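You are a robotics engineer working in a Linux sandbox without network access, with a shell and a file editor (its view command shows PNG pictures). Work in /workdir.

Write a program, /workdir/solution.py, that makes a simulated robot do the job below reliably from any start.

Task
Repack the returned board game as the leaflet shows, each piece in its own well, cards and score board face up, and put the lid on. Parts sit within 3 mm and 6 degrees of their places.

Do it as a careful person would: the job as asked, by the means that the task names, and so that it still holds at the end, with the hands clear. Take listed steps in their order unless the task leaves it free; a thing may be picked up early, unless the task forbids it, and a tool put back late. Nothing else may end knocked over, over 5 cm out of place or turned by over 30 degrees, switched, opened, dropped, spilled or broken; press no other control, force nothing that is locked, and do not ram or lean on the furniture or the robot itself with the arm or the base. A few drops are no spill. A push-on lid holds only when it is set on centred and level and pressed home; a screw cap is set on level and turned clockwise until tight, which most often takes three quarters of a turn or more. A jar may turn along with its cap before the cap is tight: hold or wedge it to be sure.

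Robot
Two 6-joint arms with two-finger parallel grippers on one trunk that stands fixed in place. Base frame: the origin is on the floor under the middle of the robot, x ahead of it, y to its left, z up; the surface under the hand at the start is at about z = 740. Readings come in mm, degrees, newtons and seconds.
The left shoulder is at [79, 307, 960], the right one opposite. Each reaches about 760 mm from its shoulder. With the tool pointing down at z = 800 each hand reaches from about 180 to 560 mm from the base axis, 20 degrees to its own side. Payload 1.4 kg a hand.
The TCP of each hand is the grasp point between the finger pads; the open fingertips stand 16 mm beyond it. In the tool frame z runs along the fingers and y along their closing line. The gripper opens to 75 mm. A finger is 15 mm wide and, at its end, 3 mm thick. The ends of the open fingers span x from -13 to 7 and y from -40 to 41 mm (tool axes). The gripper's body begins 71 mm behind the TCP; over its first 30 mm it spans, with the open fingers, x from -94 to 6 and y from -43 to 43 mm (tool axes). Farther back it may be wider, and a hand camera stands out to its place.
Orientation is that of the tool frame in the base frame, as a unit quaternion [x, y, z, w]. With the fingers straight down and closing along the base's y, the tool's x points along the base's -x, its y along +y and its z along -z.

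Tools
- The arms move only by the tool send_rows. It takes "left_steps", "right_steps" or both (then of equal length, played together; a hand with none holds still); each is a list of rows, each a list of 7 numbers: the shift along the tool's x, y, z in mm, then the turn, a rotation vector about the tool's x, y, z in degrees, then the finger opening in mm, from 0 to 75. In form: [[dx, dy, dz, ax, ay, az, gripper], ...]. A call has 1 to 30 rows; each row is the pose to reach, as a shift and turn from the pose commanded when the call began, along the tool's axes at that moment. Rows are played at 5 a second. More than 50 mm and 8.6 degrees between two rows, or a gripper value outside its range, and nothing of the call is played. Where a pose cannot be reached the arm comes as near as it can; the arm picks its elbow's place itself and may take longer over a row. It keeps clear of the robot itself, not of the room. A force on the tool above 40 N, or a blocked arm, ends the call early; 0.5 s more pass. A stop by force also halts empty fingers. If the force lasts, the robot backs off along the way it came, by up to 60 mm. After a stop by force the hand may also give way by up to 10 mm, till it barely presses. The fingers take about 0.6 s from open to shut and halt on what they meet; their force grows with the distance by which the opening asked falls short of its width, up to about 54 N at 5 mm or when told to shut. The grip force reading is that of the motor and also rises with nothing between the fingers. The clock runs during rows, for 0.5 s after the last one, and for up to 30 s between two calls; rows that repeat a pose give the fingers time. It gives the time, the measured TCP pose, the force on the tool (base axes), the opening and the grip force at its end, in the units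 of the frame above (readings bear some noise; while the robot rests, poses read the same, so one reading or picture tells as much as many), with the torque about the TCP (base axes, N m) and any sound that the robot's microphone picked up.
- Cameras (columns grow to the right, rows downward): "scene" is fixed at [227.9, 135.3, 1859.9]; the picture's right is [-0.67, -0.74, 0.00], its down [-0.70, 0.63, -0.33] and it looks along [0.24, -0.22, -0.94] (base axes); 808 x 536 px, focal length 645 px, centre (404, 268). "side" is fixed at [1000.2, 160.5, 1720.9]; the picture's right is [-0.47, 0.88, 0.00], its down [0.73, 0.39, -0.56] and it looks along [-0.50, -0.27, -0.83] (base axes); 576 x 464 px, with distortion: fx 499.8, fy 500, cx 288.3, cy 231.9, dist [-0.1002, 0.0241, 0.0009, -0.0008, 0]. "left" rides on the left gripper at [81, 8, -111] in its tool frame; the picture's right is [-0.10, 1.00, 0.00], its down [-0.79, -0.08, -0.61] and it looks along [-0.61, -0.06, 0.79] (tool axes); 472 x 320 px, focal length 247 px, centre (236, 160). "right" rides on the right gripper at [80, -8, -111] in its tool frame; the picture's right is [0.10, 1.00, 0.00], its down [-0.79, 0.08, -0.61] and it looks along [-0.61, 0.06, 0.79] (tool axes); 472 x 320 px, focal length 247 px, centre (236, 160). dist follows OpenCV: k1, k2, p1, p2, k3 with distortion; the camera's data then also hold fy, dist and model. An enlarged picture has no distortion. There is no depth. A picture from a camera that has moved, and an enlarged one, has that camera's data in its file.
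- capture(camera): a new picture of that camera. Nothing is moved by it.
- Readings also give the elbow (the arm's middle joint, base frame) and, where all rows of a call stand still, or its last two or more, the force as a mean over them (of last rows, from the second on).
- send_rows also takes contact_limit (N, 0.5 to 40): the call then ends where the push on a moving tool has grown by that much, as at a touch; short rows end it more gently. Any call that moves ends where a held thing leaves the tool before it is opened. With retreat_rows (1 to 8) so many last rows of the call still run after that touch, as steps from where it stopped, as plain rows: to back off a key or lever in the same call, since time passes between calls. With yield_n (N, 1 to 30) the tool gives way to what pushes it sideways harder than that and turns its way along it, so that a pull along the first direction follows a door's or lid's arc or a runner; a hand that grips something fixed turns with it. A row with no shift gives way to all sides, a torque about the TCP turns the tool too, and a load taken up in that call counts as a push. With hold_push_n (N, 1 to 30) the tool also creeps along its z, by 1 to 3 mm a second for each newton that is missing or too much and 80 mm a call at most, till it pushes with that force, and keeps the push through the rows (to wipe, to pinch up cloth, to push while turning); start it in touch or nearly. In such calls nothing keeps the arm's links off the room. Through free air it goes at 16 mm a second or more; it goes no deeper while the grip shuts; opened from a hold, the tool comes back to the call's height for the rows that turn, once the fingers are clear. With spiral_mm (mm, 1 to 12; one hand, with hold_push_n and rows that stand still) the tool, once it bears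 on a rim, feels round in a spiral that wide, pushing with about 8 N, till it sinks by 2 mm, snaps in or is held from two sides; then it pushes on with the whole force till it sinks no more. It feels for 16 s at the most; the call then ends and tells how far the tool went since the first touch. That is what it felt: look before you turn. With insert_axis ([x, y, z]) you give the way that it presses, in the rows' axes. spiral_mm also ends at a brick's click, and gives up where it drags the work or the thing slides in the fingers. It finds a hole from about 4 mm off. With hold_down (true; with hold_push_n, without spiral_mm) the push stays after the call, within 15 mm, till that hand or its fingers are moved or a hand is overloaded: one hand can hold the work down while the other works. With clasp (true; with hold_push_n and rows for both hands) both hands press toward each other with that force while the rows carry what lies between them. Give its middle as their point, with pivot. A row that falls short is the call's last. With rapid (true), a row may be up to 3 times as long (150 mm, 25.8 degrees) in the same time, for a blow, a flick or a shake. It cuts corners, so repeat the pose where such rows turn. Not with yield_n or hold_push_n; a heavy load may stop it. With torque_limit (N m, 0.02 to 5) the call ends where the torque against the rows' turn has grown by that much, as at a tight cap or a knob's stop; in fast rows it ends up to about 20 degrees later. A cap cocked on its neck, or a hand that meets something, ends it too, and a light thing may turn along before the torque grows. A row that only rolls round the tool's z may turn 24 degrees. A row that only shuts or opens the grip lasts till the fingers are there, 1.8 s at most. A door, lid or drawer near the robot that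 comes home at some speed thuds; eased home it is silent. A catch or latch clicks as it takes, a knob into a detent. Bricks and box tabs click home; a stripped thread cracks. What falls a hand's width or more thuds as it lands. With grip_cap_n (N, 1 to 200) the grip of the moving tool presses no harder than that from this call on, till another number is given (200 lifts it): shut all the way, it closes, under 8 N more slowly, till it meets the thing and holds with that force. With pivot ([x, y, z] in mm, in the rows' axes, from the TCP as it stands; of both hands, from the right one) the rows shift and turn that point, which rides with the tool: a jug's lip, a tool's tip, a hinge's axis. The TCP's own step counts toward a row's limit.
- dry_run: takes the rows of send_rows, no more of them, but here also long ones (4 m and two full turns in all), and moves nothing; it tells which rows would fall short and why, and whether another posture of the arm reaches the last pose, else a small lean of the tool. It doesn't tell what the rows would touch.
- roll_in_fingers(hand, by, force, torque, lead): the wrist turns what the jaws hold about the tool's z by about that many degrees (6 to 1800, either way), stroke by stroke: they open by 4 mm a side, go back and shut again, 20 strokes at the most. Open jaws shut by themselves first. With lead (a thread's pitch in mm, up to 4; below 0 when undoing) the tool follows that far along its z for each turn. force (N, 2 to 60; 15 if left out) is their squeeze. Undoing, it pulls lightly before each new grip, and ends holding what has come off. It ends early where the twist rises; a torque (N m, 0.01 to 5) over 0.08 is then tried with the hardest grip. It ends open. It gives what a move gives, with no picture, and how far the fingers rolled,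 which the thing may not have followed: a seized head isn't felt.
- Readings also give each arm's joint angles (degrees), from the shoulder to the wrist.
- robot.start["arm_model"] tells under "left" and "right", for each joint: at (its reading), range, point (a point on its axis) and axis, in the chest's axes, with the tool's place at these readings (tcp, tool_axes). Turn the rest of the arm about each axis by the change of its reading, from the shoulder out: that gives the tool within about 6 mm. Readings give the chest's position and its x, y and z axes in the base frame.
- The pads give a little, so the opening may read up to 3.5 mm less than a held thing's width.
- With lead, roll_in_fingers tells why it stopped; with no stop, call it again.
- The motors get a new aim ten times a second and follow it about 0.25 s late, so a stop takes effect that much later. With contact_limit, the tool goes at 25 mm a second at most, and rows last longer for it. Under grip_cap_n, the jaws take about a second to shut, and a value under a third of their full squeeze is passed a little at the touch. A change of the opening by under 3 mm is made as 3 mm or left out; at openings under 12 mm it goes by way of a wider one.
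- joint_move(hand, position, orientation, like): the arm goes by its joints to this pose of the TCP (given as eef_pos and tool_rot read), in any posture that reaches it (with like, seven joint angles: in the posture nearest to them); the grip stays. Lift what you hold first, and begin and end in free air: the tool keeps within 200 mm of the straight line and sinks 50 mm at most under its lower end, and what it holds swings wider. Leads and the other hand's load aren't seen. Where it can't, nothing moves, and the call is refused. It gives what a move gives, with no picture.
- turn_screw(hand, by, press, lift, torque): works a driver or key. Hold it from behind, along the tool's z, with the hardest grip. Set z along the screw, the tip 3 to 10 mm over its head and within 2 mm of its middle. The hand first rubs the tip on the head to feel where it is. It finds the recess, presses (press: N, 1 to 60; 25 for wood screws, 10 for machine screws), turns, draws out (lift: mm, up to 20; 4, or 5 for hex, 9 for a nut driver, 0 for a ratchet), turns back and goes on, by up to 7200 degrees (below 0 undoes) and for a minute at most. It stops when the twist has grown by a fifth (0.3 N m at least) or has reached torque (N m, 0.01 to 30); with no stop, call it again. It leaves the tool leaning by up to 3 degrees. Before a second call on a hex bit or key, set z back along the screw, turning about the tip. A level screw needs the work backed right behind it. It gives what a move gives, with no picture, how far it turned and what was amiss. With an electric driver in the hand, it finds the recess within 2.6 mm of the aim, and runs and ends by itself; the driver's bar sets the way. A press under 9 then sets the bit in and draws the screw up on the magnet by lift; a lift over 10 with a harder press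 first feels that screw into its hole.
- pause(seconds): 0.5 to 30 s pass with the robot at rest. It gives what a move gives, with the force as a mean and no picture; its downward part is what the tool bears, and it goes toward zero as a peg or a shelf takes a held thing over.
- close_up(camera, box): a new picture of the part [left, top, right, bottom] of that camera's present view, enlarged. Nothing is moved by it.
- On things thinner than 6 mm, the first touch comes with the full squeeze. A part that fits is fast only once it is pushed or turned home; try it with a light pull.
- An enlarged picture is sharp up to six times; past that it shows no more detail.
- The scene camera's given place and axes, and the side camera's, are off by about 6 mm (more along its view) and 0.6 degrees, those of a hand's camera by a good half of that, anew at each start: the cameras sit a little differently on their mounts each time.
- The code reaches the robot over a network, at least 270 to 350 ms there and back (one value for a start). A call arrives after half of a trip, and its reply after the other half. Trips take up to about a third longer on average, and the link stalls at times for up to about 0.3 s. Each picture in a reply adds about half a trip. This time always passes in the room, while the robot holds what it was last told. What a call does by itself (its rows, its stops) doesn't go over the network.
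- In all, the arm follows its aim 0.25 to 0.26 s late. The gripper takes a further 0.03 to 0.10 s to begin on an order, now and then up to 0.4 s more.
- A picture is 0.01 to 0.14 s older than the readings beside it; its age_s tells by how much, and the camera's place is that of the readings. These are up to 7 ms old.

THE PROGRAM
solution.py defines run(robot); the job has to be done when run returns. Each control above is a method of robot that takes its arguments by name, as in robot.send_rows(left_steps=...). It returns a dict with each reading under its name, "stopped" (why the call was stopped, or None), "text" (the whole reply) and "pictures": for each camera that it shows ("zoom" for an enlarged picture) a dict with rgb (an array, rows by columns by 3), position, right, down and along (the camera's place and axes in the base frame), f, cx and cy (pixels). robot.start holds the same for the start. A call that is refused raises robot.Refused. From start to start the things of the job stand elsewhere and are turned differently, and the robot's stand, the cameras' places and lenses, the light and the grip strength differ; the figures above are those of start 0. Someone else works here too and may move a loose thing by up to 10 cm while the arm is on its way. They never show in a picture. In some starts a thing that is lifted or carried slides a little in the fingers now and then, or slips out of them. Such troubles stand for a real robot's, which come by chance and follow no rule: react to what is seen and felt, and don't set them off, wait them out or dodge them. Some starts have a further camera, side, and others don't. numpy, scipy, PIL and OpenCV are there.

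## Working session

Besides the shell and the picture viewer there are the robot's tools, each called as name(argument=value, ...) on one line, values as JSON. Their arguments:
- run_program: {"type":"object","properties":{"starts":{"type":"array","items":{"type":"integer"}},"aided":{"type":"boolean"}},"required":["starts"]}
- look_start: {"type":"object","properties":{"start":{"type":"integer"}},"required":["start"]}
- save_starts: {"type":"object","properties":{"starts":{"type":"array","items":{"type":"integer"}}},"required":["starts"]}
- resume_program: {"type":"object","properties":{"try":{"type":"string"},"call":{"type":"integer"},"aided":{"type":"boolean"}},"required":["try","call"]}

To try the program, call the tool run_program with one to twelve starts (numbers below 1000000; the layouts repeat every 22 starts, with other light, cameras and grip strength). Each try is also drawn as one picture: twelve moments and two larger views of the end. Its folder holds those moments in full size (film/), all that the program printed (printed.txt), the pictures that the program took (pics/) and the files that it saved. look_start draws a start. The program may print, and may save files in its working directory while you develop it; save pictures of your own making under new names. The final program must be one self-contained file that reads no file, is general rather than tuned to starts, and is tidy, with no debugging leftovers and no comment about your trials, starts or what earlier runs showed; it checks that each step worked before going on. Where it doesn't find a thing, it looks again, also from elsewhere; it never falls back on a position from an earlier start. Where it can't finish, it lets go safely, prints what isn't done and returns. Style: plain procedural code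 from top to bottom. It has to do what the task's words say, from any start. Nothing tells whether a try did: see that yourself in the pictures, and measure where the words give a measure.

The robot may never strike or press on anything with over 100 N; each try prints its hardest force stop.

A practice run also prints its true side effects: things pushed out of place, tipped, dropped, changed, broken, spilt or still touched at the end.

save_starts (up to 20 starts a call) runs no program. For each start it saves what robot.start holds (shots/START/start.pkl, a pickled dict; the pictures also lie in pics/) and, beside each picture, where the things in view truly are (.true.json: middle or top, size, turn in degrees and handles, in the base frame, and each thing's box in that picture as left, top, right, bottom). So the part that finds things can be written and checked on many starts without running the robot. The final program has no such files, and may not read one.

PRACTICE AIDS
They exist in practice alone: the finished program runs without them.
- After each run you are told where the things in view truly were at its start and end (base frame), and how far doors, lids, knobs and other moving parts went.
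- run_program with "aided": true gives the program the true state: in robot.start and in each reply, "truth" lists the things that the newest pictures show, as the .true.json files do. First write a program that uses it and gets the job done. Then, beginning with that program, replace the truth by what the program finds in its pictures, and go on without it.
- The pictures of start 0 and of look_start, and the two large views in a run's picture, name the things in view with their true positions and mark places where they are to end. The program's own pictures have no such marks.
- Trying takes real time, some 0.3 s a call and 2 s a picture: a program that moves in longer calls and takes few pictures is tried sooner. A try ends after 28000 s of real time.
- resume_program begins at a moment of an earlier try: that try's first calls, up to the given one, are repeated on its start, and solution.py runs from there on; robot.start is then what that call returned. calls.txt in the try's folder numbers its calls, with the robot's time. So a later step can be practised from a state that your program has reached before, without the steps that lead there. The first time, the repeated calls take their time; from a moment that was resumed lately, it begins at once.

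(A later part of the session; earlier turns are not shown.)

```bash
cd /workdir && cat src/p4_sight.py src/p5_motion.py
```

```text
# ---------------------------------------------------------------- pictures

# Hue and its tolerance in degrees, and the saturations between which a colour comes to count.
COLOURS = {"red": (-10, 22, 0.2, 0.4), "orange": (-58, 16, 0.15, 0.35), "yellow": (-85, 13, 0.3, 0.55),
           "tan": (-68, 24, 0.1, 0.22), "green": (-147, 22, 0.4, 0.56), "teal": (160, 26, 0.15, 0.3),
           "blue": (136, 24, 0.2, 0.4), "purple": (61, 32, 0.07, 0.2)}
MAT_TINT, MAT_FROM_WHITE = np.array([-0.15, -0.29]), np.array([-0.21, -0.16])
# How red, green and blue change outwards across each kind of edge of the box.
BOX_CUES = np.array([[0.5, 0.5, 0], [-0.8, 0, 0.3], [-0.8, 0, 0.3], [0.7, 0.3, -0.6], [0.7, 0.3, -0.8]])


def chroma(rgb):
    logs = np.log(rgb + 8)
    return logs[..., ::2] - logs[..., 1:2]


def likeness(view, rgb, colour):
    """How much each pixel looks like a colour, from 0 to 1."""
    from_mat = chroma(rgb) - view.tint
    tone = from_mat + MAT_FROM_WHITE
    saturation, level = norm(tone, axis=-1), rgb[..., 1] / view.level
    if colour == "mat":
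        return ramp(norm(from_mat, axis=-1), 0.2, 0.11)
    if colour == "mint":
        pale = ramp(norm(tone - 1.4 * MAT_FROM_WHITE, axis=-1), 0.26, 0.18) * ramp(level, 1.1, 1.22)
        return np.maximum(pale, likeness(view, rgb, "green"))
    if colour == "white":
        return ramp(saturation, 0.24, 0.16) * ramp(level, 1.05, 1.3)
    if colour == "grey":
        return ramp(saturation, 0.22, 0.14) * ramp(level, 0.2, 0.35)
    if colour == "dark":
        return ramp(saturation, 0.4, 0.25) * ramp(level, 0.75, 0.55) * ramp(norm(from_mat, axis=-1), 0.08, 0.16)
    hue, tolerance, faint, clear = COLOURS[colour]
    off = np.abs(wrapped(np.arctan2(tone[..., 1], tone[..., 0]) - hue * DEG)) / DEG
    return ramp(saturation, faint, clear) * ramp(off, 1.4 * tolerance, 0.8 * tolerance)


def new_view(w, camera, picture):
    rgb = cv2.GaussianBlur(np.asarray(picture["rgb"], np.float32), (0, 0), 0.7)
    view = Record(camera=camera, rgb=rgb, f=picture["f"], centre=np.array([picture["cx"], picture["cy"]]),
                  size=np.array(rgb.shape[1::-1]), joints=None)
    if camera in HANDS:
        joints = joints_for(camera, picture_pose(picture) @ inv(w.arms[camera].mount))
        view.joints = joints if np.isfinite(joints).all() else w.arms[camera].joints
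        note_joints(w, camera, view.joints)
    sample = rgb[::4, ::4]
    tones = chroma(sample)
    mat = (norm(tones - MAT_TINT, axis=-1) < 0.17) & (sample[..., 1] > 50)
    if mat.mean() > 0.15:
        w.tints[camera] = np.median(tones[mat], 0), np.median(sample[mat, 1])
    view.tint, view.level = w.tints.get(camera, (MAT_TINT, 125.0))
    return view


def take_view(w, camera):
    return new_view(w, camera, w.robot.capture(camera=camera)["pictures"][camera])


def project(view, points):
    """Pixels of points given in the camera's frame."""
    return view.centre + view.f * points[..., :2] / np.maximum(points[..., 2:], 5)


def take_close_view(w, camera, points, margin):
    """An enlarged picture of the points and a margin in mm around them."""
    first = w.robot.start["pictures"][camera]
    size = np.array(first["rgb"].shape[1::-1])
    local = carry(inv(camera_belief(w, camera)[0]), points)
    pixels = project(Record(f=first["f"], centre=np.array([first["cx"], first["cy"]])), local)
    low, high = np.clip(pixels.min(0), 0, size), np.clip(pixels.max(0), 0, size)
    share = max(1 / 6, ((high - low + 2 * margin * first["f"] / max(local[:, 2].mean(), 50)) / size).max())
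    if share > 0.85:
        return take_view(w, camera)
    corner = np.clip((low + high - share * size) / 2, 0, size * (1 - share))
    reply = w.robot.close_up(camera=camera, box=np.r_[corner, corner + share * size].tolist())
    return new_view(w, camera, reply["pictures"]["zoom"])


def view_of(w, camera, thing, margin=8.0):
    return take_close_view(w, camera, carry(pose_of(w, thing), np.vstack([p for p, _ in thing.parts])), margin)


def sample(view, pixels):
    flat = (pixels.reshape(len(pixels), -1, 2) - 0.5).astype(np.float32)
    rgb = cv2.remap(view.rgb, flat, None, cv2.INTER_LINEAR, borderMode=cv2.BORDER_REPLICATE)
    return rgb.reshape(pixels.shape[:-1] + (3,))


def hull(pixels):
    """The indices of the corners of a convex outline, and the outward normals of its sides."""
    order = cv2.convexHull(pixels.astype(np.float32), returnPoints=False).ravel()
    sides = np.roll(pixels[order], -1, 0) - pixels[order]
    return order, sides[:, ::-1] * (1, -1) / (norm(sides, axis=1)[:, None] + 1e-9)


def outside(pixels, outline):
    """How far pixels lie outside the convex outline of other pixels; below 0 inside it."""
    order, normals = hull(outline)
    return (pixels @ normals.T - (outline[order] * normals).sum(1)).max(-1)


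def hand_outlines(w, view):
    """The outlines of the hands that may hide something in a picture."""
    to_camera = inv(camera_belief(w, view.camera)[0])
    outlines = []
    for hand, arm in w.arms.items():
        if hand == view.camera or not (arm.parked or view.camera in HANDS):
            pieces = hand_pieces(arm.width)
            if hand != view.camera:
                pieces += [block(130, 110, 170) + (-44, 0, -190), block(100, 40, 40) + (50, 0, -118)]
            outlines += [project(view, carry(to_camera @ tool_pose(w, hand), piece)) for piece in pieces]
    return outlines


def in_sight(view, pixels, outlines, margin):
    free = ((pixels > margin) & (pixels < view.size - margin)).all(-1)
    for outline in outlines:
        free &= outside(pixels, outline) > margin
    return free


def solids_of(w, things):
    """The blocks that make up things, as pairs of a pose and half sizes."""
    return [(pose @ shift(*middle), half) for thing in things if thing.found
            for pose in [pose_of(w, thing)] for middle, half in thing.solids]


def blocked(points, eye, solids):
    """Which points are hidden from an eye by solids."""
    hidden = np.zeros(len(points), bool)
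    for pose, half in solids:
        local = carry(inv(pose), np.vstack([points, eye]))
        ray = local[-1] - local[:-1] + 1e-9
        a, b = (0.2 - half - local[:-1]) / ray, (half - 0.2 - local[:-1]) / ray
        enter, leave = np.minimum(a, b).max(1), np.maximum(a, b).min(1)
        hidden |= (leave > np.maximum(enter, 0)) & (enter < 1)
    return hidden


# ---------------------------------------------------------------- matching coloured shapes

def match(w, view, thing, poses, reach, facing=False, from_above=False, ground="mat"):
    """Slides a thing's coloured shape over a picture, level or facing the camera, by up to reach.

    The poses share one place. Gives the best few pairs of a score from 0 to 1 and a pose.
    """
    camera = camera_belief(w, view.camera)[0]
    plane = shift(*poses[0][:3, 3])
    if facing:
        plane[:3, :3] = camera[:3, :3]
    else:
        plane[2, 3] = extent(thing, poses[0])[1][2] - thing.size.min() / 5
    eye = np.array([0, 0, 1e5]) if from_above else (inv(plane) @ camera)[:3, 3]
    cell = np.sqrt(thing.size[:2].prod()) / (9 if from_above else 24)
    cell = min(cell, 6.0 if from_above else 2.5)
    marks = [(points, colour) for points, colour in thing.marks if np.ptp(points[:, 0]) > 3 * cell]
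    shapes = []
    for pose in poses:
        parts = sorted(thing.parts, key=lambda part: -norm(carry(pose, part[0]).mean(0) - camera[:3, 3]))
        local = [(carry(inv(plane) @ pose, points), colour) for points, colour in parts + marks]
        shapes.append([((eye + (p - eye) * eye[2] / (eye[2] - p[:, 2:]))[:, :2] / cell, colour) for p, colour in local])
    gap, ring = (1.5, 3.5) if from_above else (1, 5)
    half = int(min(max(np.abs(p).max() for shape in shapes for p, _ in shape), 120) + ring + 1)
    moves = (np.broadcast_to(reach, 2) / cell).astype(int) + 1
    grid = np.meshgrid(*[np.arange(-half - m, half + m + 1) * cell for m in moves], [0.0])
    points = carry(inv(camera) @ plane, np.stack(grid, -1)[:, :, 0])
    pixels = project(view, points)
    seen = in_sight(view, pixels, hand_outlines(w, view), 1) & (points[..., 2] > 20)
    if from_above:
        rgb = sample(view, pixels)
        view = Record(tint=view.tint, level=cv2.medianBlur(rgb[..., 1].astype(np.uint8), 41) + 1.0)
    else:
        blur = 0.4 * cell * view.f / norm(eye)
        rgb = sample(Record(rgb=cv2.GaussianBlur(view.rgb, (0, 0), blur)), pixels)
    colours = sorted({colour for _, colour in thing.parts + marks if colour})
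    glare = 0.5 * likeness(view, rgb, "white")
    layers = [likeness(view, rgb, colour) for colour in colours]
    backdrop = (1 - np.max(layers, 0)) * (likeness(view, rgb, "mat") if ground == "mat" else 1)
    layers = [np.maximum(layer, glare) for layer in layers]

    def total(layer, mask):
        return cv2.matchTemplate((layer * seen).astype(np.float32), mask.astype(np.float32), cv2.TM_CCORR)

    scores = []
    for shape in shapes:
        labels = np.zeros((2 * half + 1, 2 * half + 1), np.uint8)
        for outline, colour in shape:
            corners = cv2.convexHull(np.round((outline + half) * 16).astype(np.int32))
            if colour:
                cv2.fillConvexPoly(labels, corners, 1 + colours.index(colour), shift=4)
            else:
                labels[(cv2.fillConvexPoly(labels * 0, corners, 1, shift=4) > 0) & (labels == 0)] = 255
        body = (labels > 0) & (labels < 255)
        distance = cv2.distanceTransform((labels == 0).astype(np.uint8), cv2.DIST_L2, 3)
        rim = (distance > gap) & (distance <= ring)
        inner = sum(total(layer, labels == 1 + k) for k, layer in enumerate(layers))
        scores.append(inner / np.maximum(total(1, body), 0.4 * body.sum())
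                      * total(backdrop, rim) / np.maximum(total(1, rim), 0.3 * rim.sum()))
    best, which = np.max(scores, 0), np.argmax(scores, 0)
    matches = []
    for _ in range(4):
        row, column = np.unravel_index(best.argmax(), best.shape)
        move = plane[:3, :2] @ (np.array([column, row]) - moves) * cell
        matches.append((float(best[row, column]), shift(*move) @ poses[which[row, column]]))
        cv2.circle(best, (int(column), int(row)), int(thing.size[:2].min() / cell), 0, -1)
    return matches


# ---------------------------------------------------------------- fitting edges

def outline_points(view, thing, pose):
    """Points on a thing's outline in its own frame, their outward normals in the picture, and their parts."""
    outlines = [project(view, carry(pose, points)) for points, _ in thing.parts]
    spacing = max(2.0, 0.06 * np.sqrt(thing.size[:2].prod()) * view.f / max(norm(pose[:3, 3]), 120) / 2)
    found = []
    for k, ((points, colour), outline) in enumerate(zip(thing.parts, outlines)):
        if colour is None:
            continue
        order, normals = hull(outline)
        ahead = np.roll(order, -1)
        ends = np.r_[0, np.cumsum(norm(outline[ahead] - outline[order], axis=1))]
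        places = np.interp(np.linspace(0, ends[-1], int(np.clip(ends[-1] / spacing, 8, 500)), endpoint=False) + 0.5,
                           ends, np.arange(len(ends)))
        side = np.minimum(places.astype(int), len(order) - 1)
        samples = points[order[side]] + (places - side)[:, None] * (points[ahead[side]] - points[order[side]])
        pixels, keep = project(view, carry(pose, samples)), np.ones(len(samples), bool)
        for j, (other, other_colour) in enumerate(thing.parts):
            nearer = norm(carry(pose, other).mean(0)) < norm(carry(pose, points).mean(0))
            if j != k and (nearer or other_colour == colour):
                keep &= outside(pixels, outlines[j]) > -0.3
        found.append((samples[keep], normals[side[keep]], np.full(keep.sum(), k)))
    return [np.concatenate(column) for column in zip(*found)]


def box_points(view, box, pose):
    """The same for the edges of the box that stand out from where it is seen, with their kinds."""
    eye, points, out, kinds = inv(pose)[:3, 3], box.edges[:, :3], box.edges[:, 3:], box.kinds
    facing = ((eye - points) * out).sum(1) > 0
    keep = np.where((kinds == 1) | (kinds == 3), ~facing, facing | (kinds == 0))
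    behind = points + (points - eye) * ((BOX_TOP - INSERT_TOP) / max(eye[2] - BOX_TOP, 1))
    keep &= (kinds != 2) | (np.abs(behind[:, :2]) < (BOX_X - 4, BOX_Y - 4)).all(1)
    keep &= ~blocked(points, eye, [(shift(*middle), half) for middle, half in box.solids])
    points, out = points[keep], out[keep]
    pixels = project(view, carry(pose, points))
    along = project(view, carry(pose, points + 0.5 * np.cross((0, 0, 1), out))) - pixels
    normals = along[:, ::-1] * (1, -1) / (norm(along, axis=1)[:, None] + 1e-9)
    normals *= np.sign(((project(view, carry(pose, points + 0.5 * out)) - pixels) * normals).sum(1))[:, None]
    return points, normals, kinds[keep]


def edge_offsets(view, thing, pixels, normals, kinds, reach):
    """How far along its normal each point's edge lies, and how clear that edge is, from 0 to 1."""
    places = np.arange(-reach - 3, reach + 3.01, 0.5)
    line = pixels[:, None] + places[:, None] * normals[:, None]
    across = (normals[:, ::-1] * (1, -1))[:, None]
    profile = sum(sample(view, line + k * across) for k in (-1, 0, 1)) / 3
    inner, outer = profile[:, 4:-8] + 12, profile[:, 8:-4] + 12
    change, places = 2 * (outer - inner) / (outer + inner), places[6:-6]
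    if thing.name == "box":
        strength = (change * BOX_CUES[kinds][:, None]).sum(-1)
    else:
        own = np.zeros(profile.shape[:2])
        for k in np.unique(kinds):
            own[kinds == k] = likeness(view, profile[kinds == k], thing.parts[k][1])
        for colour in {colour for _, colour in thing.marks} | ({"white"} if thing.name else set()):
            own = np.maximum(own, 0.6 * likeness(view, profile, colour))
        gate = np.clip(own[:, :-12] - own[:, 12:], 0, 1)
        strength = norm(change - 0.6 * change.mean(-1, keepdims=True), axis=-1) * (0.2 + 0.8 * gate)
    rows = np.arange(len(pixels))
    rank = np.minimum(strength, 0.3 + 0.2 * strength) * np.exp(-0.5 * (places / reach) ** 2)
    at = np.clip(rank.argmax(1), 1, len(places) - 2)
    clear = ramp(strength[rows, at], 0.04, 0.18)
    slope = ((outer - inner) * (change / (outer + inner))[rows, at][:, None]).sum(-1)
    for _ in range(4):
        at = np.clip(at - 1 + np.argmax([slope[rows, at + k] for k in (-1, 0, 1)], 0), 1, len(places) - 2)
    before, peak, after = (slope[rows, at + k] for k in (-1, 0, 1))
    return places[at] + 0.5 * np.clip(0.5 * (before - after) / np.minimum(before - 2 * peak + after, -1e-9), -1, 1), clear


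def fit(w, view, thing, start=None, reach=2.5, need=0.45, surprise=np.inf):
    """Fits a thing's edges to a picture, looking up to reach mm aside, and gives the share that fits.

    The filter learns from it if that share is as large as needed. A fit that lies more spreads
    from what was expected than the surprise allows counts as none.
    """
    camera, by_camera = camera_belief(w, view.camera)
    world, by_thing = belief(w, thing.name, thing.holder)
    expected = inv(camera) @ world
    slope = by_thing - adjoint(inv(expected)) @ by_camera
    prior = slope @ w.cov @ slope.T + np.diag(spread(0.08, 0.05) ** 2)
    pose = expected if start is None else inv(camera) @ start
    scale = view.f / max(norm(pose[:3, 3]), 120)
    outlines = hand_outlines(w, view) if thing.name else []
    solids = solids_of(w, [other for other in w.things if other is not thing and thing.name])
    tolerance = max(1.0, 0.3 * scale)
    for pixels_aside in np.geomspace(max(reach * scale, 4), max(0.6 * scale, 2.5), 5):
        points, normals, kinds = (box_points if thing.name == "box" else outline_points)(view, thing, pose)
        local = carry(pose, points)
        pixels = project(view, local)
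        keep = in_sight(view, pixels, outlines, max(3, scale)) & (local[:, 2] > 20)
        keep &= ~blocked(carry(camera, local), camera[:3, 3], solids)
        if keep.sum() < 12:
            return 0.0
        points, normals, pixels, kinds = points[keep], normals[keep], pixels[keep], kinds[keep]
        offsets, clear = edge_offsets(view, thing, pixels, normals, kinds, pixels_aside)
        targets, bias = (pixels * normals).sum(1) + offsets, 0
        for _ in range(3):
            local = carry(pose, points)
            errors = targets - (project(view, local) * normals).sum(1)
            pull = np.c_[normals, -(normals * local[:, :2]).sum(1) / local[:, 2]] * view.f / local[:, 2:] @ pose[:3, :3]
            rows = np.c_[pull, np.cross(points, pull)]
            weights = clear / (1 + (4 * (errors - bias) / pixels_aside) ** 2) * min(1, 40 / len(points)) / (0.4 * tolerance) ** 2
            # Glare and blur shift all edges of one kind alike, so such a shift says little about the pose.
            members = (kinds[:, None] == np.arange(kinds.max() + 1)) * weights[:, None]
            means = (members / (members.sum(0) + (0.4 * tolerance) ** -2)).T
            bias, telling = (means @ errors)[kinds], (rows - (means @ rows)[kinds]).T * weights
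            information, away = telling @ rows, as_step(inv(expected) @ pose)
            pose = pose @ as_pose(np.linalg.solve(information + inv(prior), telling @ errors - inv(prior) @ away))
    errors -= bias
    step = as_step(inv(expected) @ pose)
    share = np.mean((np.abs(errors) < tolerance) & (clear > 0.3)) * (step @ inv(prior) @ step < surprise ** 2)
    dbg_fit(w, view, thing, locals())  #DBG
    if share >= need:
        learn(w, slope, prior, step, information)
    return share


# ---------------------------------------------------------------- keeping clear

TABLE_SOLID = (shift(500, 0, TABLE - 100), np.array([2000.0, 2000, 100]))


def obstacles(w, but=()):
    things = [thing for thing in w.things if not thing.holder and not any(thing is other for other in but)]
    return [TABLE_SOLID] + solids_of(w, things) + ([w.leaflet] if w.leaflet else [])


def gaps(points, solid):
    """How far points lie outside a solid; below 0 inside it."""
    pose, half = solid
    beyond = np.abs((points - pose[:3, 3]) @ pose[:3, :3]) - half
    return norm(np.maximum(beyond, 0), axis=-1) + np.minimum(beyond.max(-1), 0)


def clearance(poses, balls, solids):
    """For each pose, the least gap between the balls that ride on it and the solids."""
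    points = carry(poses, balls[:, :3])
    middle = points.reshape(-1, 3).mean(0)
    size = norm(points - middle, axis=-1).max() + 100
    least = np.full(points.shape[:-2], 50.0)
    for solid in solids:
        if gaps(middle, solid) < size:
            least = np.minimum(least, (gaps(points, solid) - balls[:, 3]).min(-1))
    return least


def footprint(thing, spacing=8.0):
    """Points round the waist of a thing's bounding block, as balls of no size."""
    half, level = thing.size / 2, 10.0 if thing.name == "box" else 0.0
    xs, ys, zs = (np.linspace(-h, h, int(2 * h / spacing) + 2) for h in half)
    if thing.size[2] > thing.size[0]:
        return np.array([(x, y, z, 0) for x in xs[[0, -1]] for y in ys[[0, -1]] for z in zs])
    return np.array([(x, y, level, 0) for x in xs for y in ys if x in xs[[0, -1]] or y in ys[[0, -1]]])


def carried_balls(w, hand):
    """The hand and what it holds."""
    balls = [hand_points(w.arms[hand].width)]
    for thing in w.things:
        if thing.holder == hand:
            waist = footprint(thing, 20)
            corners = np.vstack([waist[:, :3], block(*thing.size)])
            balls.append(np.c_[carry(w.value[thing.name], corners), np.zeros(len(corners))])
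    return np.vstack(balls)


# ---------------------------------------------------------------- moving

def true_joints(w, hand, tool):
    return joints_for(hand, shift(*shoulder(hand)) @ inv(w.value[hand + " base"]) @ tool)


def strain(w, hand, tools):
    """How awkward tool poses are for the arm: 0 if easy, inf if out of its reach."""
    joints = true_joints(w, hand, tools) - w.value[hand + " offset"]
    margin = np.nan_to_num(np.minimum(joints - JOINT_LOW, JOINT_HIGH - joints), nan=-1) / DEG
    room = stand_gap(hand, tools)
    cost = (ramp(margin, EASY_MARGIN, 4) ** 2).sum(-1) + ramp(room, 35, 15) ** 2
    return np.where((margin.min(-1) > 4) & (room > 15), cost, np.inf)


def joints_to_command(w, hand, tool):
    """The joint angles to ask for, so that the tool truly comes to a pose."""
    joints = true_joints(w, hand, tool)
    if not np.isfinite(joints).all():
        raise Trouble("a pose is out of the %s hand's reach" % hand)
    return joints - joint_error(w, hand, joints)


def note_reply(w, reply):
    for hand, arm in w.arms.items():
        joints = joints_for(hand, read_pose(reply, hand))
        note_joints(w, hand, joints if np.isfinite(joints).all() else arm.joints)
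        arm.width, arm.force = reply[hand + "_gripper_width"], np.array(reply[hand + "_wrist_force"])


def play(w, paths, **options):
    """Leads one hand, or both together, through lists of joint angles."""
    if any(((np.array(path) < JOINT_LOW - 8 * DEG * (np.arange(6) == 2)) | (np.array(path) > JOINT_HIGH)).any()
           or not np.isfinite(path).all() for path in paths.values()):
        raise Trouble("a way leads out of reach")
    for first in range(0, len(next(iter(paths.values()))), 30):
        rows = {}
        for hand, path in paths.items():
            arm = w.arms[hand]
            poses = [tool_at(hand, joints) for joints in path[first:first + 30]]
            rows[hand + "_steps"] = [(as_step(inv(arm.command) @ pose) / spread(1, 1)).tolist() + [arm.opening]
                                     for pose in poses]
            arm.planned, arm.parked = poses[-1], False
        try:
            reply = w.robot.send_rows(**rows, **options)
        except w.robot.Refused as refusal:
            raise Trouble("a move was refused: %s" % refusal)
        note_reply(w, reply)
        reason = reply["stopped"] or next((key for key in reply if "out of reach" in key), None)
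        for hand in paths:
            w.arms[hand].command = read_pose(reply, hand) if reason else w.arms[hand].planned
        dbg_play(w, paths, reply)  #DBG
        if reason:
            raise Trouble("a move ended early: %s" % reason)


def commanded_joints(w, hand):
    joints = joints_for(hand, w.arms[hand].command)
    return joints if np.isfinite(joints).all() else w.arms[hand].joints


def joint_way(hand, start, end, back=0.0):
    """Joint angles from start to end that ease in and out, with the shoulder drawn back on the way."""
    bow = np.array([0, -back, 0, 0, 0, 0])
    count = 1
    while True:
        share = np.linspace(0, 1, count + 1)[:, None]
        share = 0.5 * share + 0.25 * (1 - np.cos(np.pi * share))
        way = start + (end - start) * share + bow * np.sin(np.pi * share)
        poses = np.array([tool_at(hand, joints) for joints in way])
        steps = np.array([as_step(step) for step in inv(poses[:-1]) @ poses[1:]])
        excess = max(norm(steps[:, :3], axis=1).max() / 45, norm(steps[:, 3:], axis=1).max() / (8.2 * DEG))
        if excess <= 1:
            return list(way[1:]), poses[1:]
        count = max(count + 1, int(count * excess))


def swing(w, hand, joints, hold=2):
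    """Goes to joint angles through free air."""
    balls, solids = carried_balls(w, hand), obstacles(w)
    ways = []
    for back in np.array([0, 4, 8, 14, 22, 32]) * DEG:
        way, poses = joint_way(hand, commanded_joints(w, hand), joints, back)
        poses = np.array([w.arms[hand].command] + list(poses))
        spare = min(gap.min() - min(30, gap[0] - 3, gap[-1] - 3)
                    for gap in (clearance(poses, balls, solids), stand_gap(hand, poses)))
        ways.append((spare - 20 * back, way))
        if spare >= 0:
            break
    else:
        way = max(ways, key=lambda pair: pair[0])[1]
    play(w, {hand: way + way[-1:] * hold})


def travel(w, hand, tool, hold=2):
    swing(w, hand, joints_to_command(w, hand, tool), hold)


def slide(w, hand, tool, mm=15.0, hold=1):
    """Goes in a straight line to a pose."""
    start = commanded_joints(w, hand)
    start = w.value[hand + " base"] @ shift(*-shoulder(hand)) @ tool_at(hand, start + joint_error(w, hand, start))
    way = [joints_to_command(w, hand, pose) for pose in between(start, tool, mm, 5)]
    play(w, {hand: way + way[-1:] * hold})


def lead(w, ways, hold=1):
    """Takes hands from where they truly are through poses, so that sag and friction are made up for."""
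    paths = {}
    for hand, way in ways.items():
        bias = commanded_joints(w, hand) - true_joints(w, hand, tool_pose(w, hand))
        paths[hand] = list(true_joints(w, hand, np.array(way + way[-1:] * hold)) + bias)
    play(w, paths)


def correction(now, goal, degrees):
    """The move that takes one pose to another, less the turns about the base axes that are too small to make."""
    spin = Rotation.from_matrix(goal[:3, :3] @ now[:3, :3].T).as_rotvec()
    spin *= np.abs(spin) > np.asarray(degrees) * DEG
    return as_pose(np.r_[goal[:3, 3], spin]) @ shift(*-now[:3, 3])


def close_in(w, hand, rider, goal, mm, degrees, tries=3, pace=4.0):
    """Steers a frame that rides on the tool to a goal, till the readings put it within mm on each axis."""
    for _ in range(tries):
        tool = tool_pose(w, hand)
        move = correction(tool @ rider, goal, degrees)
        if (np.abs((goal - tool @ rider)[:3, 3]) < mm).all() and np.allclose(move[:3, :3], np.eye(3)):
            return
        lead(w, {hand: between(tool, move @ tool, pace, 2)})


def set_fingers(w, hand, opening, hold=1, **options):
    w.arms[hand].opening = float(np.clip(opening, 0, 75))
    play(w, {hand: [commanded_joints(w, hand)] * (1 + hold)}, **options)


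def rise(w, hand, height=95.0):
    """Lifts the hand until all that it carries is that high above the table, or as far as it reaches."""
    tool, balls = tool_pose(w, hand), carried_balls(w, hand)
    lack = TABLE + height - (carry(tool, balls[:, :3])[:, 2] - balls[:, 3]).min()
    for lift in np.arange(lack, 0, -10):
        for target in (raised(tool, lift), shift(-0.3 * lift, 0, lift) @ tool):
            if np.isfinite(strain(w, hand, target)):
                return slide(w, hand, target, 22, 0)


def park(w, hand):
    """Swings an arm out of the way and out of the scene camera's view."""
    arm, pose = w.arms[hand], tool_at(hand, PARKED)
    if arm.parked:
        return
    if w.overview:
        rise(w, hand)
        swing(w, hand, PARKED, 0)
    try:
        note_reply(w, w.robot.joint_move(hand=hand, position=pose[:3, 3].tolist(),
                                         orientation=Rotation.from_matrix(pose[:3, :3]).as_quat().tolist()))
        arm.command = pose
    except w.robot.Refused:
        swing(w, hand, PARKED)
    arm.parked = True


def viewpoints(w, hand, point, distances, leans=(0,), margin=35):
    """Tool poses from which the hand's camera sees a point, with their costs."""
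    mount, away = w.value[hand], point - shoulder(hand)
    bearings = np.arctan2(away[1], away[0]) + np.arange(-90, 91, 15) * DEG
    tilts = np.array([-25, -12, 0, 12, 25, 38])
    axes = (turn(Z, bearings)[:, None, None] @ turn(Y, -tilts * DEG)[:, None] @ turn(X, np.array(leans) * DEG)
            @ DOWN).reshape(-1, 4, 4)
    tools = np.concatenate([shift(*point) @ axes @ shift(*-carry(mount, [(0, -0.17 * d, d)])[0]) for d in distances])
    cost = strain(w, hand, tools) + (1 + (tools @ mount)[:, 2, 2]) * 2
    tools, cost = tools[np.isfinite(cost)], cost[np.isfinite(cost)]
    if len(tools):
        solids = obstacles(w)
        free = clearance(tools, carried_balls(w, hand)[::3], solids) > margin
        free &= ~blocked((tools @ mount)[:, :3, 3], point, [s for s in solids if gaps(point, s) > 1])
        tools, cost = tools[free], cost[free]
    return tools, cost


def go_and_see(w, hand, point, distances, like=None):
    """Takes the hand's camera to where it sees a point, if possible in a posture like a given one."""
    tools, cost = viewpoints(w, hand, point, distances)
    if not len(tools):
        return False
    like = w.arms[hand].joints if like is None else true_joints(w, hand, like)
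    rise(w, hand, 60)
    travel(w, hand, tools[np.argmin(cost + norm(true_joints(w, hand, tools) - like, axis=1))], 3)
    return True
```

```bash
cd /workdir && cat src/p6_search.py src/p7_plan.py
```

```text
# ---------------------------------------------------------------- finding the things

WORK_MIDDLE, WORK_HALF = np.array([490.0, 0]), np.array([370.0, 640])
LOOKOUTS = (("left", 560, 280), ("left", 330, 330), ("right", 600, -330), ("right", 330, -300),
            ("left", 420, 20), ("right", 640, -20), ("left", 700, 420))


def lying_ways(thing, rest, place, fineness, coarsest=15 * DEG):
    """Poses of a thing at rest at a place, turned every way that makes a difference."""
    upright = rest[2, 2] > 0.99
    if upright and thing.round:
        return on_table(*place[:2]) @ rest[None]
    span = 2 * np.pi / (len(thing.turns) if upright else len(thing.turns) // len(EVERY_WAY))
    step = min(fineness / thing.size.max(), coarsest)
    return on_table(*place[:2]) @ turn(Z, around(int(span / step), span)) @ rest


def is_taken(w, place):
    """Whether a thing that has been found already stands at a place."""
    return any(gaps(np.r_[place[:2], pose[2, 3]], (pose, half)) < 4
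               for pose, half in solids_of(w, [thing for thing in w.things if not thing.holder]))


def best_match(w, view, thing, rest, near, reach):
    """The score and the pose of a thing at rest within reach of a pose."""
    if thing.size.max() > 100:
        poses = shift(*near[:3, 3]) @ turn(Z, np.arange(-8, 9, 2) * DEG) @ shift(*-near[:3, 3]) @ near
    else:
        poses = lying_ways(thing, rest, near[:3, 3], 6)
    return match(w, view, thing, poses, reach)[0]


def rest_of(thing, pose):
    """The way of lying on the table that is most like a pose."""
    return min(thing.rests, key=lambda rest: abs(abs(rest[2, 2]) - abs(pose[2, 2])))


def settle_on(w, view, thing, pose):
    """Takes a thing to lie at a matched pose and fits its edges; the box is tried both ways round."""
    if thing is w.box:
        shares = []
        for way in pose @ turn(Z, around(2)):
            suppose(w, thing, way, flat_spread(6, 3))
            shares.append(fit(w, view, thing, reach=5, need=2))
        pose = pose @ turn(Z, np.pi * np.argmax(shares))
    suppose(w, thing, pose, flat_spread(20, 10))
    share = fit(w, view, thing, reach=4 if thing.size.max() > 100 else 2.5, need=0.3)
    if share < 0.3:
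        suppose(w, thing, pose, flat_spread(5, 4))
    return share


def search(w, view, wanted):
    """Looks for things all over a picture, and takes a closer look at each likely place."""
    hints = [(score, thing, rest, pose) for thing in wanted for rest in thing.rests
             for score, pose in match(w, view, thing, lying_ways(thing, rest, WORK_MIDDLE, 20), WORK_HALF, from_above=True)
             if score > 0.25]
    hints.sort(key=lambda hint: -hint[0] - hint[1].size.max() / 500)
    tried = []
    for _, thing, _, pose in hints:
        place = pose[:3, 3]
        if thing.found or is_taken(w, place) or any(thing is other and norm(place - at) < 12 for other, at in tried):
            continue
        rivals = [(other, rest, near) for _, other, rest, near in hints if not other.found
                  and norm(near[:2, 3] - place[:2]) < 12 and (other.size.max() > 100) == (thing.size.max() > 100)]
        tried += [(other, place) for other, _, _ in rivals]
        close = take_close_view(w, view.camera, carry(pose, block(*thing.size)), 30)
        (score, pose), winner = max(((best_match(w, close, other, rest, near, 14), other) for other, rest, near in rivals),
                                    key=lambda result: result[0][0])
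        dbg("search", view.camera, thing.name, place, "->", winner.name, round(score, 2), [(o.name, round(best_match(w, close, o, r, n, 14)[0], 2)) for o, r, n in rivals])  #DBG
        if score > (0.4 if winner.size.max() > 100 else 0.56) and not is_taken(w, pose[:3, 3]):
            settle_on(w, close, winner, pose)


def table_colours(w, points):
    """The colours that the last overview shows at points of the table, and whether it shows them."""
    pixels = project(w.overview, carry(inv(w.value["scene"]), np.c_[points, np.full(len(points), TABLE)]))
    return sample(w.overview, pixels[None])[0], in_sight(w.overview, pixels, [], 1)


def find_leaflet(w):
    """Marks off the leaflet's stand: the large pale patch at the far side of the table."""
    grid = np.stack(np.meshgrid(np.arange(620, 900, 5.0), np.arange(-560, 560, 5.0), indexing="ij"), -1)
    rgb, seen = table_colours(w, grid.reshape(-1, 2))
    paper = (likeness(w.overview, rgb, "grey") > 0.5) & seen
    for pose, half in solids_of(w, w.things):
        paper &= gaps(np.c_[grid.reshape(-1, 2), np.full(len(rgb), pose[2, 3])], (pose, half)) > 8
    paper = cv2.morphologyEx(paper.reshape(grid.shape[:2]).astype(np.uint8), cv2.MORPH_OPEN, np.ones((2, 2), np.uint8))
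    count, labels, stats, _ = cv2.connectedComponentsWithStats(paper)
    w.leaflet = shift(870, 0, TABLE + 150), np.array([150.0, 400, 150])
    if count > 1 and stats[1:, cv2.CC_STAT_AREA].max() > 300:
        sheet = labels == 1 + stats[1:, cv2.CC_STAT_AREA].argmax()
        front = grid[sheet.argmax(0), np.arange(sheet.shape[1])][sheet.any(0)]
        slants = np.tan(np.arange(-25, 26) * DEG)
        slant = slants[np.argmin([np.mean(x - x.min()) for x in front[:, 0] - slants[:, None] * front[:, 1]])]
        axes = turn(Z, -np.arctan(slant))
        local = front @ axes[:2, :2]
        edge = np.percentile(local[:, 0], 20)
        low, high = local[local[:, 0] < edge + 40, 1].min(), local[local[:, 0] < edge + 40, 1].max()
        w.leaflet = axes @ shift(edge + 146, (low + high) / 2, TABLE + 150), np.array([150, (high - low) / 2 + 8, 150])


def still_there(w, thing):
    """Whether the overview shows something other than mat where a thing should lie."""
    pose, view = pose_of(w, thing), w.overview
    top = thing.parts[0][0]
    outline = project(view, carry(inv(w.value["scene"]) @ pose, top))
    outline = outline[hull(outline)[0]]
    inside = np.vstack([outline.mean(0) + share * (outline - outline.mean(0)) for share in (0.3, 0.55, 0.8)])
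    if not in_sight(view, inside, [], 1).all():
        return True
    mat = likeness(view, sample(view, inside[None]), "mat").mean()
    dbg("  there", thing.name, round(float(mat), 2)) if mat > 0.1 else None  #DBG
    return mat < (0.15 if thing.size.max() > 100 else 0.45)


def survey(w):
    """Parks the arms, checks that the loose things are where they were, and looks for those that are not."""
    for hand in HANDS:
        park(w, hand)
    w.overview = take_view(w, "scene")
    loose = [thing for thing in w.things if not thing.packed]
    for thing in loose:
        thing.found = thing.found and still_there(w, thing)
    search(w, w.overview, [thing for thing in loose if not thing.found])
    if w.leaflet is None:
        find_leaflet(w)
    if not w.calibrated and w.box.found:
        calibrate(w)
    for hand, x, y in LOOKOUTS:
        if all(thing.found for thing in loose):
            break
        park(w, other_hand(hand))
        if go_and_see(w, hand, np.array([x, y, TABLE]), (400, 460)):
            search(w, take_view(w, hand), [thing for thing in loose if not thing.found])
    follow_box(w)


def other_hand(hand):
    return "left" if hand == "right" else "right"


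def follow_box(w):
    """Keeps the packed pieces with the box."""
    for piece in w.pieces:
        if piece.packed:
            suppose(w, piece, pose_of(w, w.box) @ piece.seat, spread(1, 2))


# ---------------------------------------------------------------- measuring the robot's own errors

def calibrate(w):
    """Looks at the box from several postures of each arm, and at the fingertips."""
    views = []
    for hand in HANDS:
        middle = pose_of(w, w.box)[:3, 3] + (0, 0, 30)
        tools, cost = viewpoints(w, hand, middle, (270, 330, 400), (-18, 0, 18), 48)
        if not len(tools):
            continue
        joints = true_joints(w, hand, tools) * (2, 1, 1, 1, 1.5, 0.6)
        chosen = [int(np.argmin(cost))]
        while len(chosen) < 6:
            chosen.append(int(np.argmax(norm(joints[:, None] - joints[chosen], axis=2).min(1) - 0.4 * cost)))
        for k in chosen[:1] + sorted(chosen[1:], key=lambda k: joints[k, 5]):
            travel(w, hand, tools[k], 3)
            view = take_view(w, hand)
            score, start = best_match(w, view, w.box, np.eye(4), pose_of(w, w.box), 45)
            if score > 0.2 and fit(w, view, w.box, start, 7, 0.6) >= 0.6:
                views.append((view, w.arms[hand].lead))
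        park(w, hand)
    if len(views) < 4:
        w.box.found = False
        raise Trouble("the hands do not see the box where it was")
    # The first fits began far from the truth, so the same pictures are weighed once more.
    known = {thing.name: pose_of(w, thing) for thing in w.things if thing.found}
    w.cov = w.first_cov.copy()
    for thing in w.things:
        if thing.found:
            suppose(w, thing, known[thing.name], flat_spread(10, 3))
    for view, lead in views:
        note_joints(w, view.camera, view.joints)
        w.arms[view.camera].lead = lead
        fit(w, view, w.box, reach=5, need=0.6)
    for hand in HANDS:
        note_joints(w, hand, PARKED)
        measure_fingers(w, hand)
    fit(w, view_of(w, "scene", w.box, 20), w.box, reach=6, need=0.6)
    w.calibrated = True


def measure_fingers(w, hand):
    """Finds where the camera sits on the hand, from the fingertips in its pictures."""
    for y in (300, 200, 400):
        travel(w, hand, on_table(330, y * HANDS[hand]) @ shift(z=170) @ DOWN)
        shares = []
        for opening in (70, 30):
            set_fingers(w, hand, opening, 3)
            pieces = hand_pieces(w.arms[hand].width + 0.2)
            tips = new_thing(None, (40, 40, 40), list(zip(pieces, ("dark", "dark", None, None))), holder=hand)
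            view = take_close_view(w, hand, carry(tool_pose(w, hand), np.vstack(pieces[:2])), 8)
            shares.append(fit(w, view, tips, reach=9, need=0.7))
        if min(shares) >= 0.7:
            break
    park(w, hand)


# ---------------------------------------------------------------- planning grips

REACH_IN = np.array([0.0, 12, 30, 52, 75])
OPEN_TO_GRIP, OPEN_TO_RELEASE = 14.0, 6.0
SPOTS = np.array([(x, y) for x in range(250, 540, 40) for y in range(-400, 401, 40)], float)


def approach(tools, distances, upright=False):
    """For each tool pose, poses on the way to it: from straight above, or else half along the fingers."""
    back = np.array([0, 0, 1.0]) - (0 if upright else 1) * tools[..., :3, 2]
    ways = np.repeat(tools[..., None, :, :], len(distances), -3)
    ways[..., :3, 3] += (back / norm(back, axis=-1, keepdims=True))[..., None, :] * np.array(distances)[:, None]
    return ways


def best_way(w, hand, ways, opening, near, far, extra=0.0):
    """The least cost among ways of the tool, and that way's index.

    The hand may pass close by the near solids, and should keep well clear of the far ones.
    """
    costs = strain(w, hand, ways).max(1) + 2 * (1 + ways[:, 0, 2, 2]) + extra
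    balls, best = hand_points(min(opening, 75)), (np.inf, 0)
    for k in np.argsort(costs):
        if costs[k] >= best[0]:
            break
        gap = clearance(ways[k], balls, far).min()
        if gap > 3 and clearance(ways[k], balls, near).min() > 1:
            best = min(best, (costs[k] + 2 * ramp(gap, 18, 3) ** 2, k))
    return best


def way_to_thing(w, hand, thing, pose, grip, like=None):
    """The cost of a grip on a thing at rest at a pose, and the best way round to take it."""
    poses = pose @ thing.turns
    tools = poses @ grip[0]
    near = [TABLE_SOLID, (pose, thing.size / 2 - 1)]
    far = obstacles(w, [thing])[1:]
    if w.box.found and gaps(pose[:3, 3], (pose_of(w, w.box), w.box.size / 2 + (0, 0, 50))) < 0:
        near, far = near + far, []
    extra = 0 if like is None else np.nan_to_num(norm(true_joints(w, hand, tools) - like, axis=1))
    cost, k = best_way(w, hand, approach(tools, REACH_IN), grip[1] + OPEN_TO_GRIP, near, far, extra)
    return cost, poses[k]


def way_to_seat(w, hand, piece, grip, box, like=None):
    """The cost of putting a piece into a box with a grip, and the pose in the box at which to let it go."""
    seats, opening = piece.seat @ piece.turns, grip[1] + OPEN_TO_RELEASE
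    balls = hand_points(opening)
    drops = np.maximum(0, INSERT_TOP + 2 - (carry(seats @ grip[0], balls[:, :3])[..., 2] - balls[:, 3]).min(1))
    seats[:, 2, 3] += drops
    tools = box @ seats @ grip[0]
    upright = -tools[:, 2, 2]
    fits = (upright > np.cos(26 * DEG)) & (extent(piece, piece.seat)[0][2] + drops < piece.rim - 2.5)
    extra = np.where(fits, 12 * (1 - upright), np.inf)
    if like is not None:
        extra += np.nan_to_num(norm(true_joints(w, hand, tools) - like, axis=1))
    packed = [other for other in w.pieces if other.packed]
    near = [(box @ shift(*middle), half) for middle, half in w.box.solids]
    near += [(box @ other.seat, other.size / 2) for other in packed]
    far = obstacles(w, packed + [piece, w.box]) if norm((box - pose_of(w, w.box))[:3]) < 5 else []
    cost, k = best_way(w, hand, approach(tools, REACH_IN[:4], True), opening, near, far, extra)
    return cost, seats[k]


def possible(options):
    """The options that can be done, cheapest first; each begins with its cost."""
    return sorted((option for option in options if np.isfinite(option[0])), key=lambda option: option[0])


def ways_in(w, piece, box):
    return possible((way_to_seat(w, hand, piece, grip, box)[0], hand, grip) for hand in HANDS for grip in piece.grips)


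def direct_plan(w, piece, pose, entries):
    """The cost, the hand and the grip with which a piece best goes from a pose into its well."""
    best = (np.inf, None, None)
    for cost, hand, grip in entries:
        if cost < best[0]:
            best = min(best, (cost + way_to_thing(w, hand, piece, pose, grip)[0], hand, grip), key=lambda plan: plan[0])
    return best


def free_spots(w, thing, keep_clear=()):
    """Places on the mat with room for a thing, each with a cost that grows as the room shrinks."""
    points = np.c_[SPOTS, np.full(len(SPOTS), TABLE + 8)]
    solids = obstacles(w, [thing])[1:] + list(keep_clear)
    room = np.min([gaps(points, solid) for solid in solids], 0) - thing.size.max() / 2
    cost = np.where(room > 18, 2 * ramp(room, 70, 18) ** 2, np.inf) + norm(SPOTS - pose_of(w, thing)[:2, 3], axis=1) / 600
    return possible(zip(cost, SPOTS))


def resting_plans(w, piece, hand, grip, rest, keep_clear=()):
    """Where a hand could put a piece down with a grip: the cost and the pose, for the best few places."""
    spots = [(cost + abs(norm(spot - shoulder(hand)[:2]) - 360) / 120, spot) for cost, spot in free_spots(w, piece, keep_clear)]
    return possible((cost + way[0], way[1]) for cost, spot in possible(spots)[:6]
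                    for pose in lying_ways(piece, rest, spot, 0.5 * piece.size.max(), 45 * DEG)
                    for way in [way_to_thing(w, hand, piece, pose, grip)])


def staging_plan(w, piece, entries, keep_clear=()):
    """The cost, the hand, the grip and the pose for setting a piece down where it is easily put into its well."""
    pose = pose_of(w, piece)
    picks = possible((way_to_thing(w, hand, piece, pose, grip)[0], hand, grip) for hand in HANDS for grip in piece.grips)
    best = (np.inf, None, None, None)
    for first, hand, grip in picks:
        for rest in piece.rests:
            upended = abs(abs(rest[2, 2]) - abs(piece.seat[2, 2])) > 0.5
            if first + 8 * upended >= best[0]:
                continue
            for second, place in resting_plans(w, piece, hand, grip, rest, keep_clear)[:10]:
                if first + second + 8 * upended < best[0]:
                    third = 8 if upended else min(direct_plan(w, piece, place, entries)[0], 8)
                    best = min(best, (first + second + third, hand, grip, place), key=lambda plan: plan[0])
    return best
```

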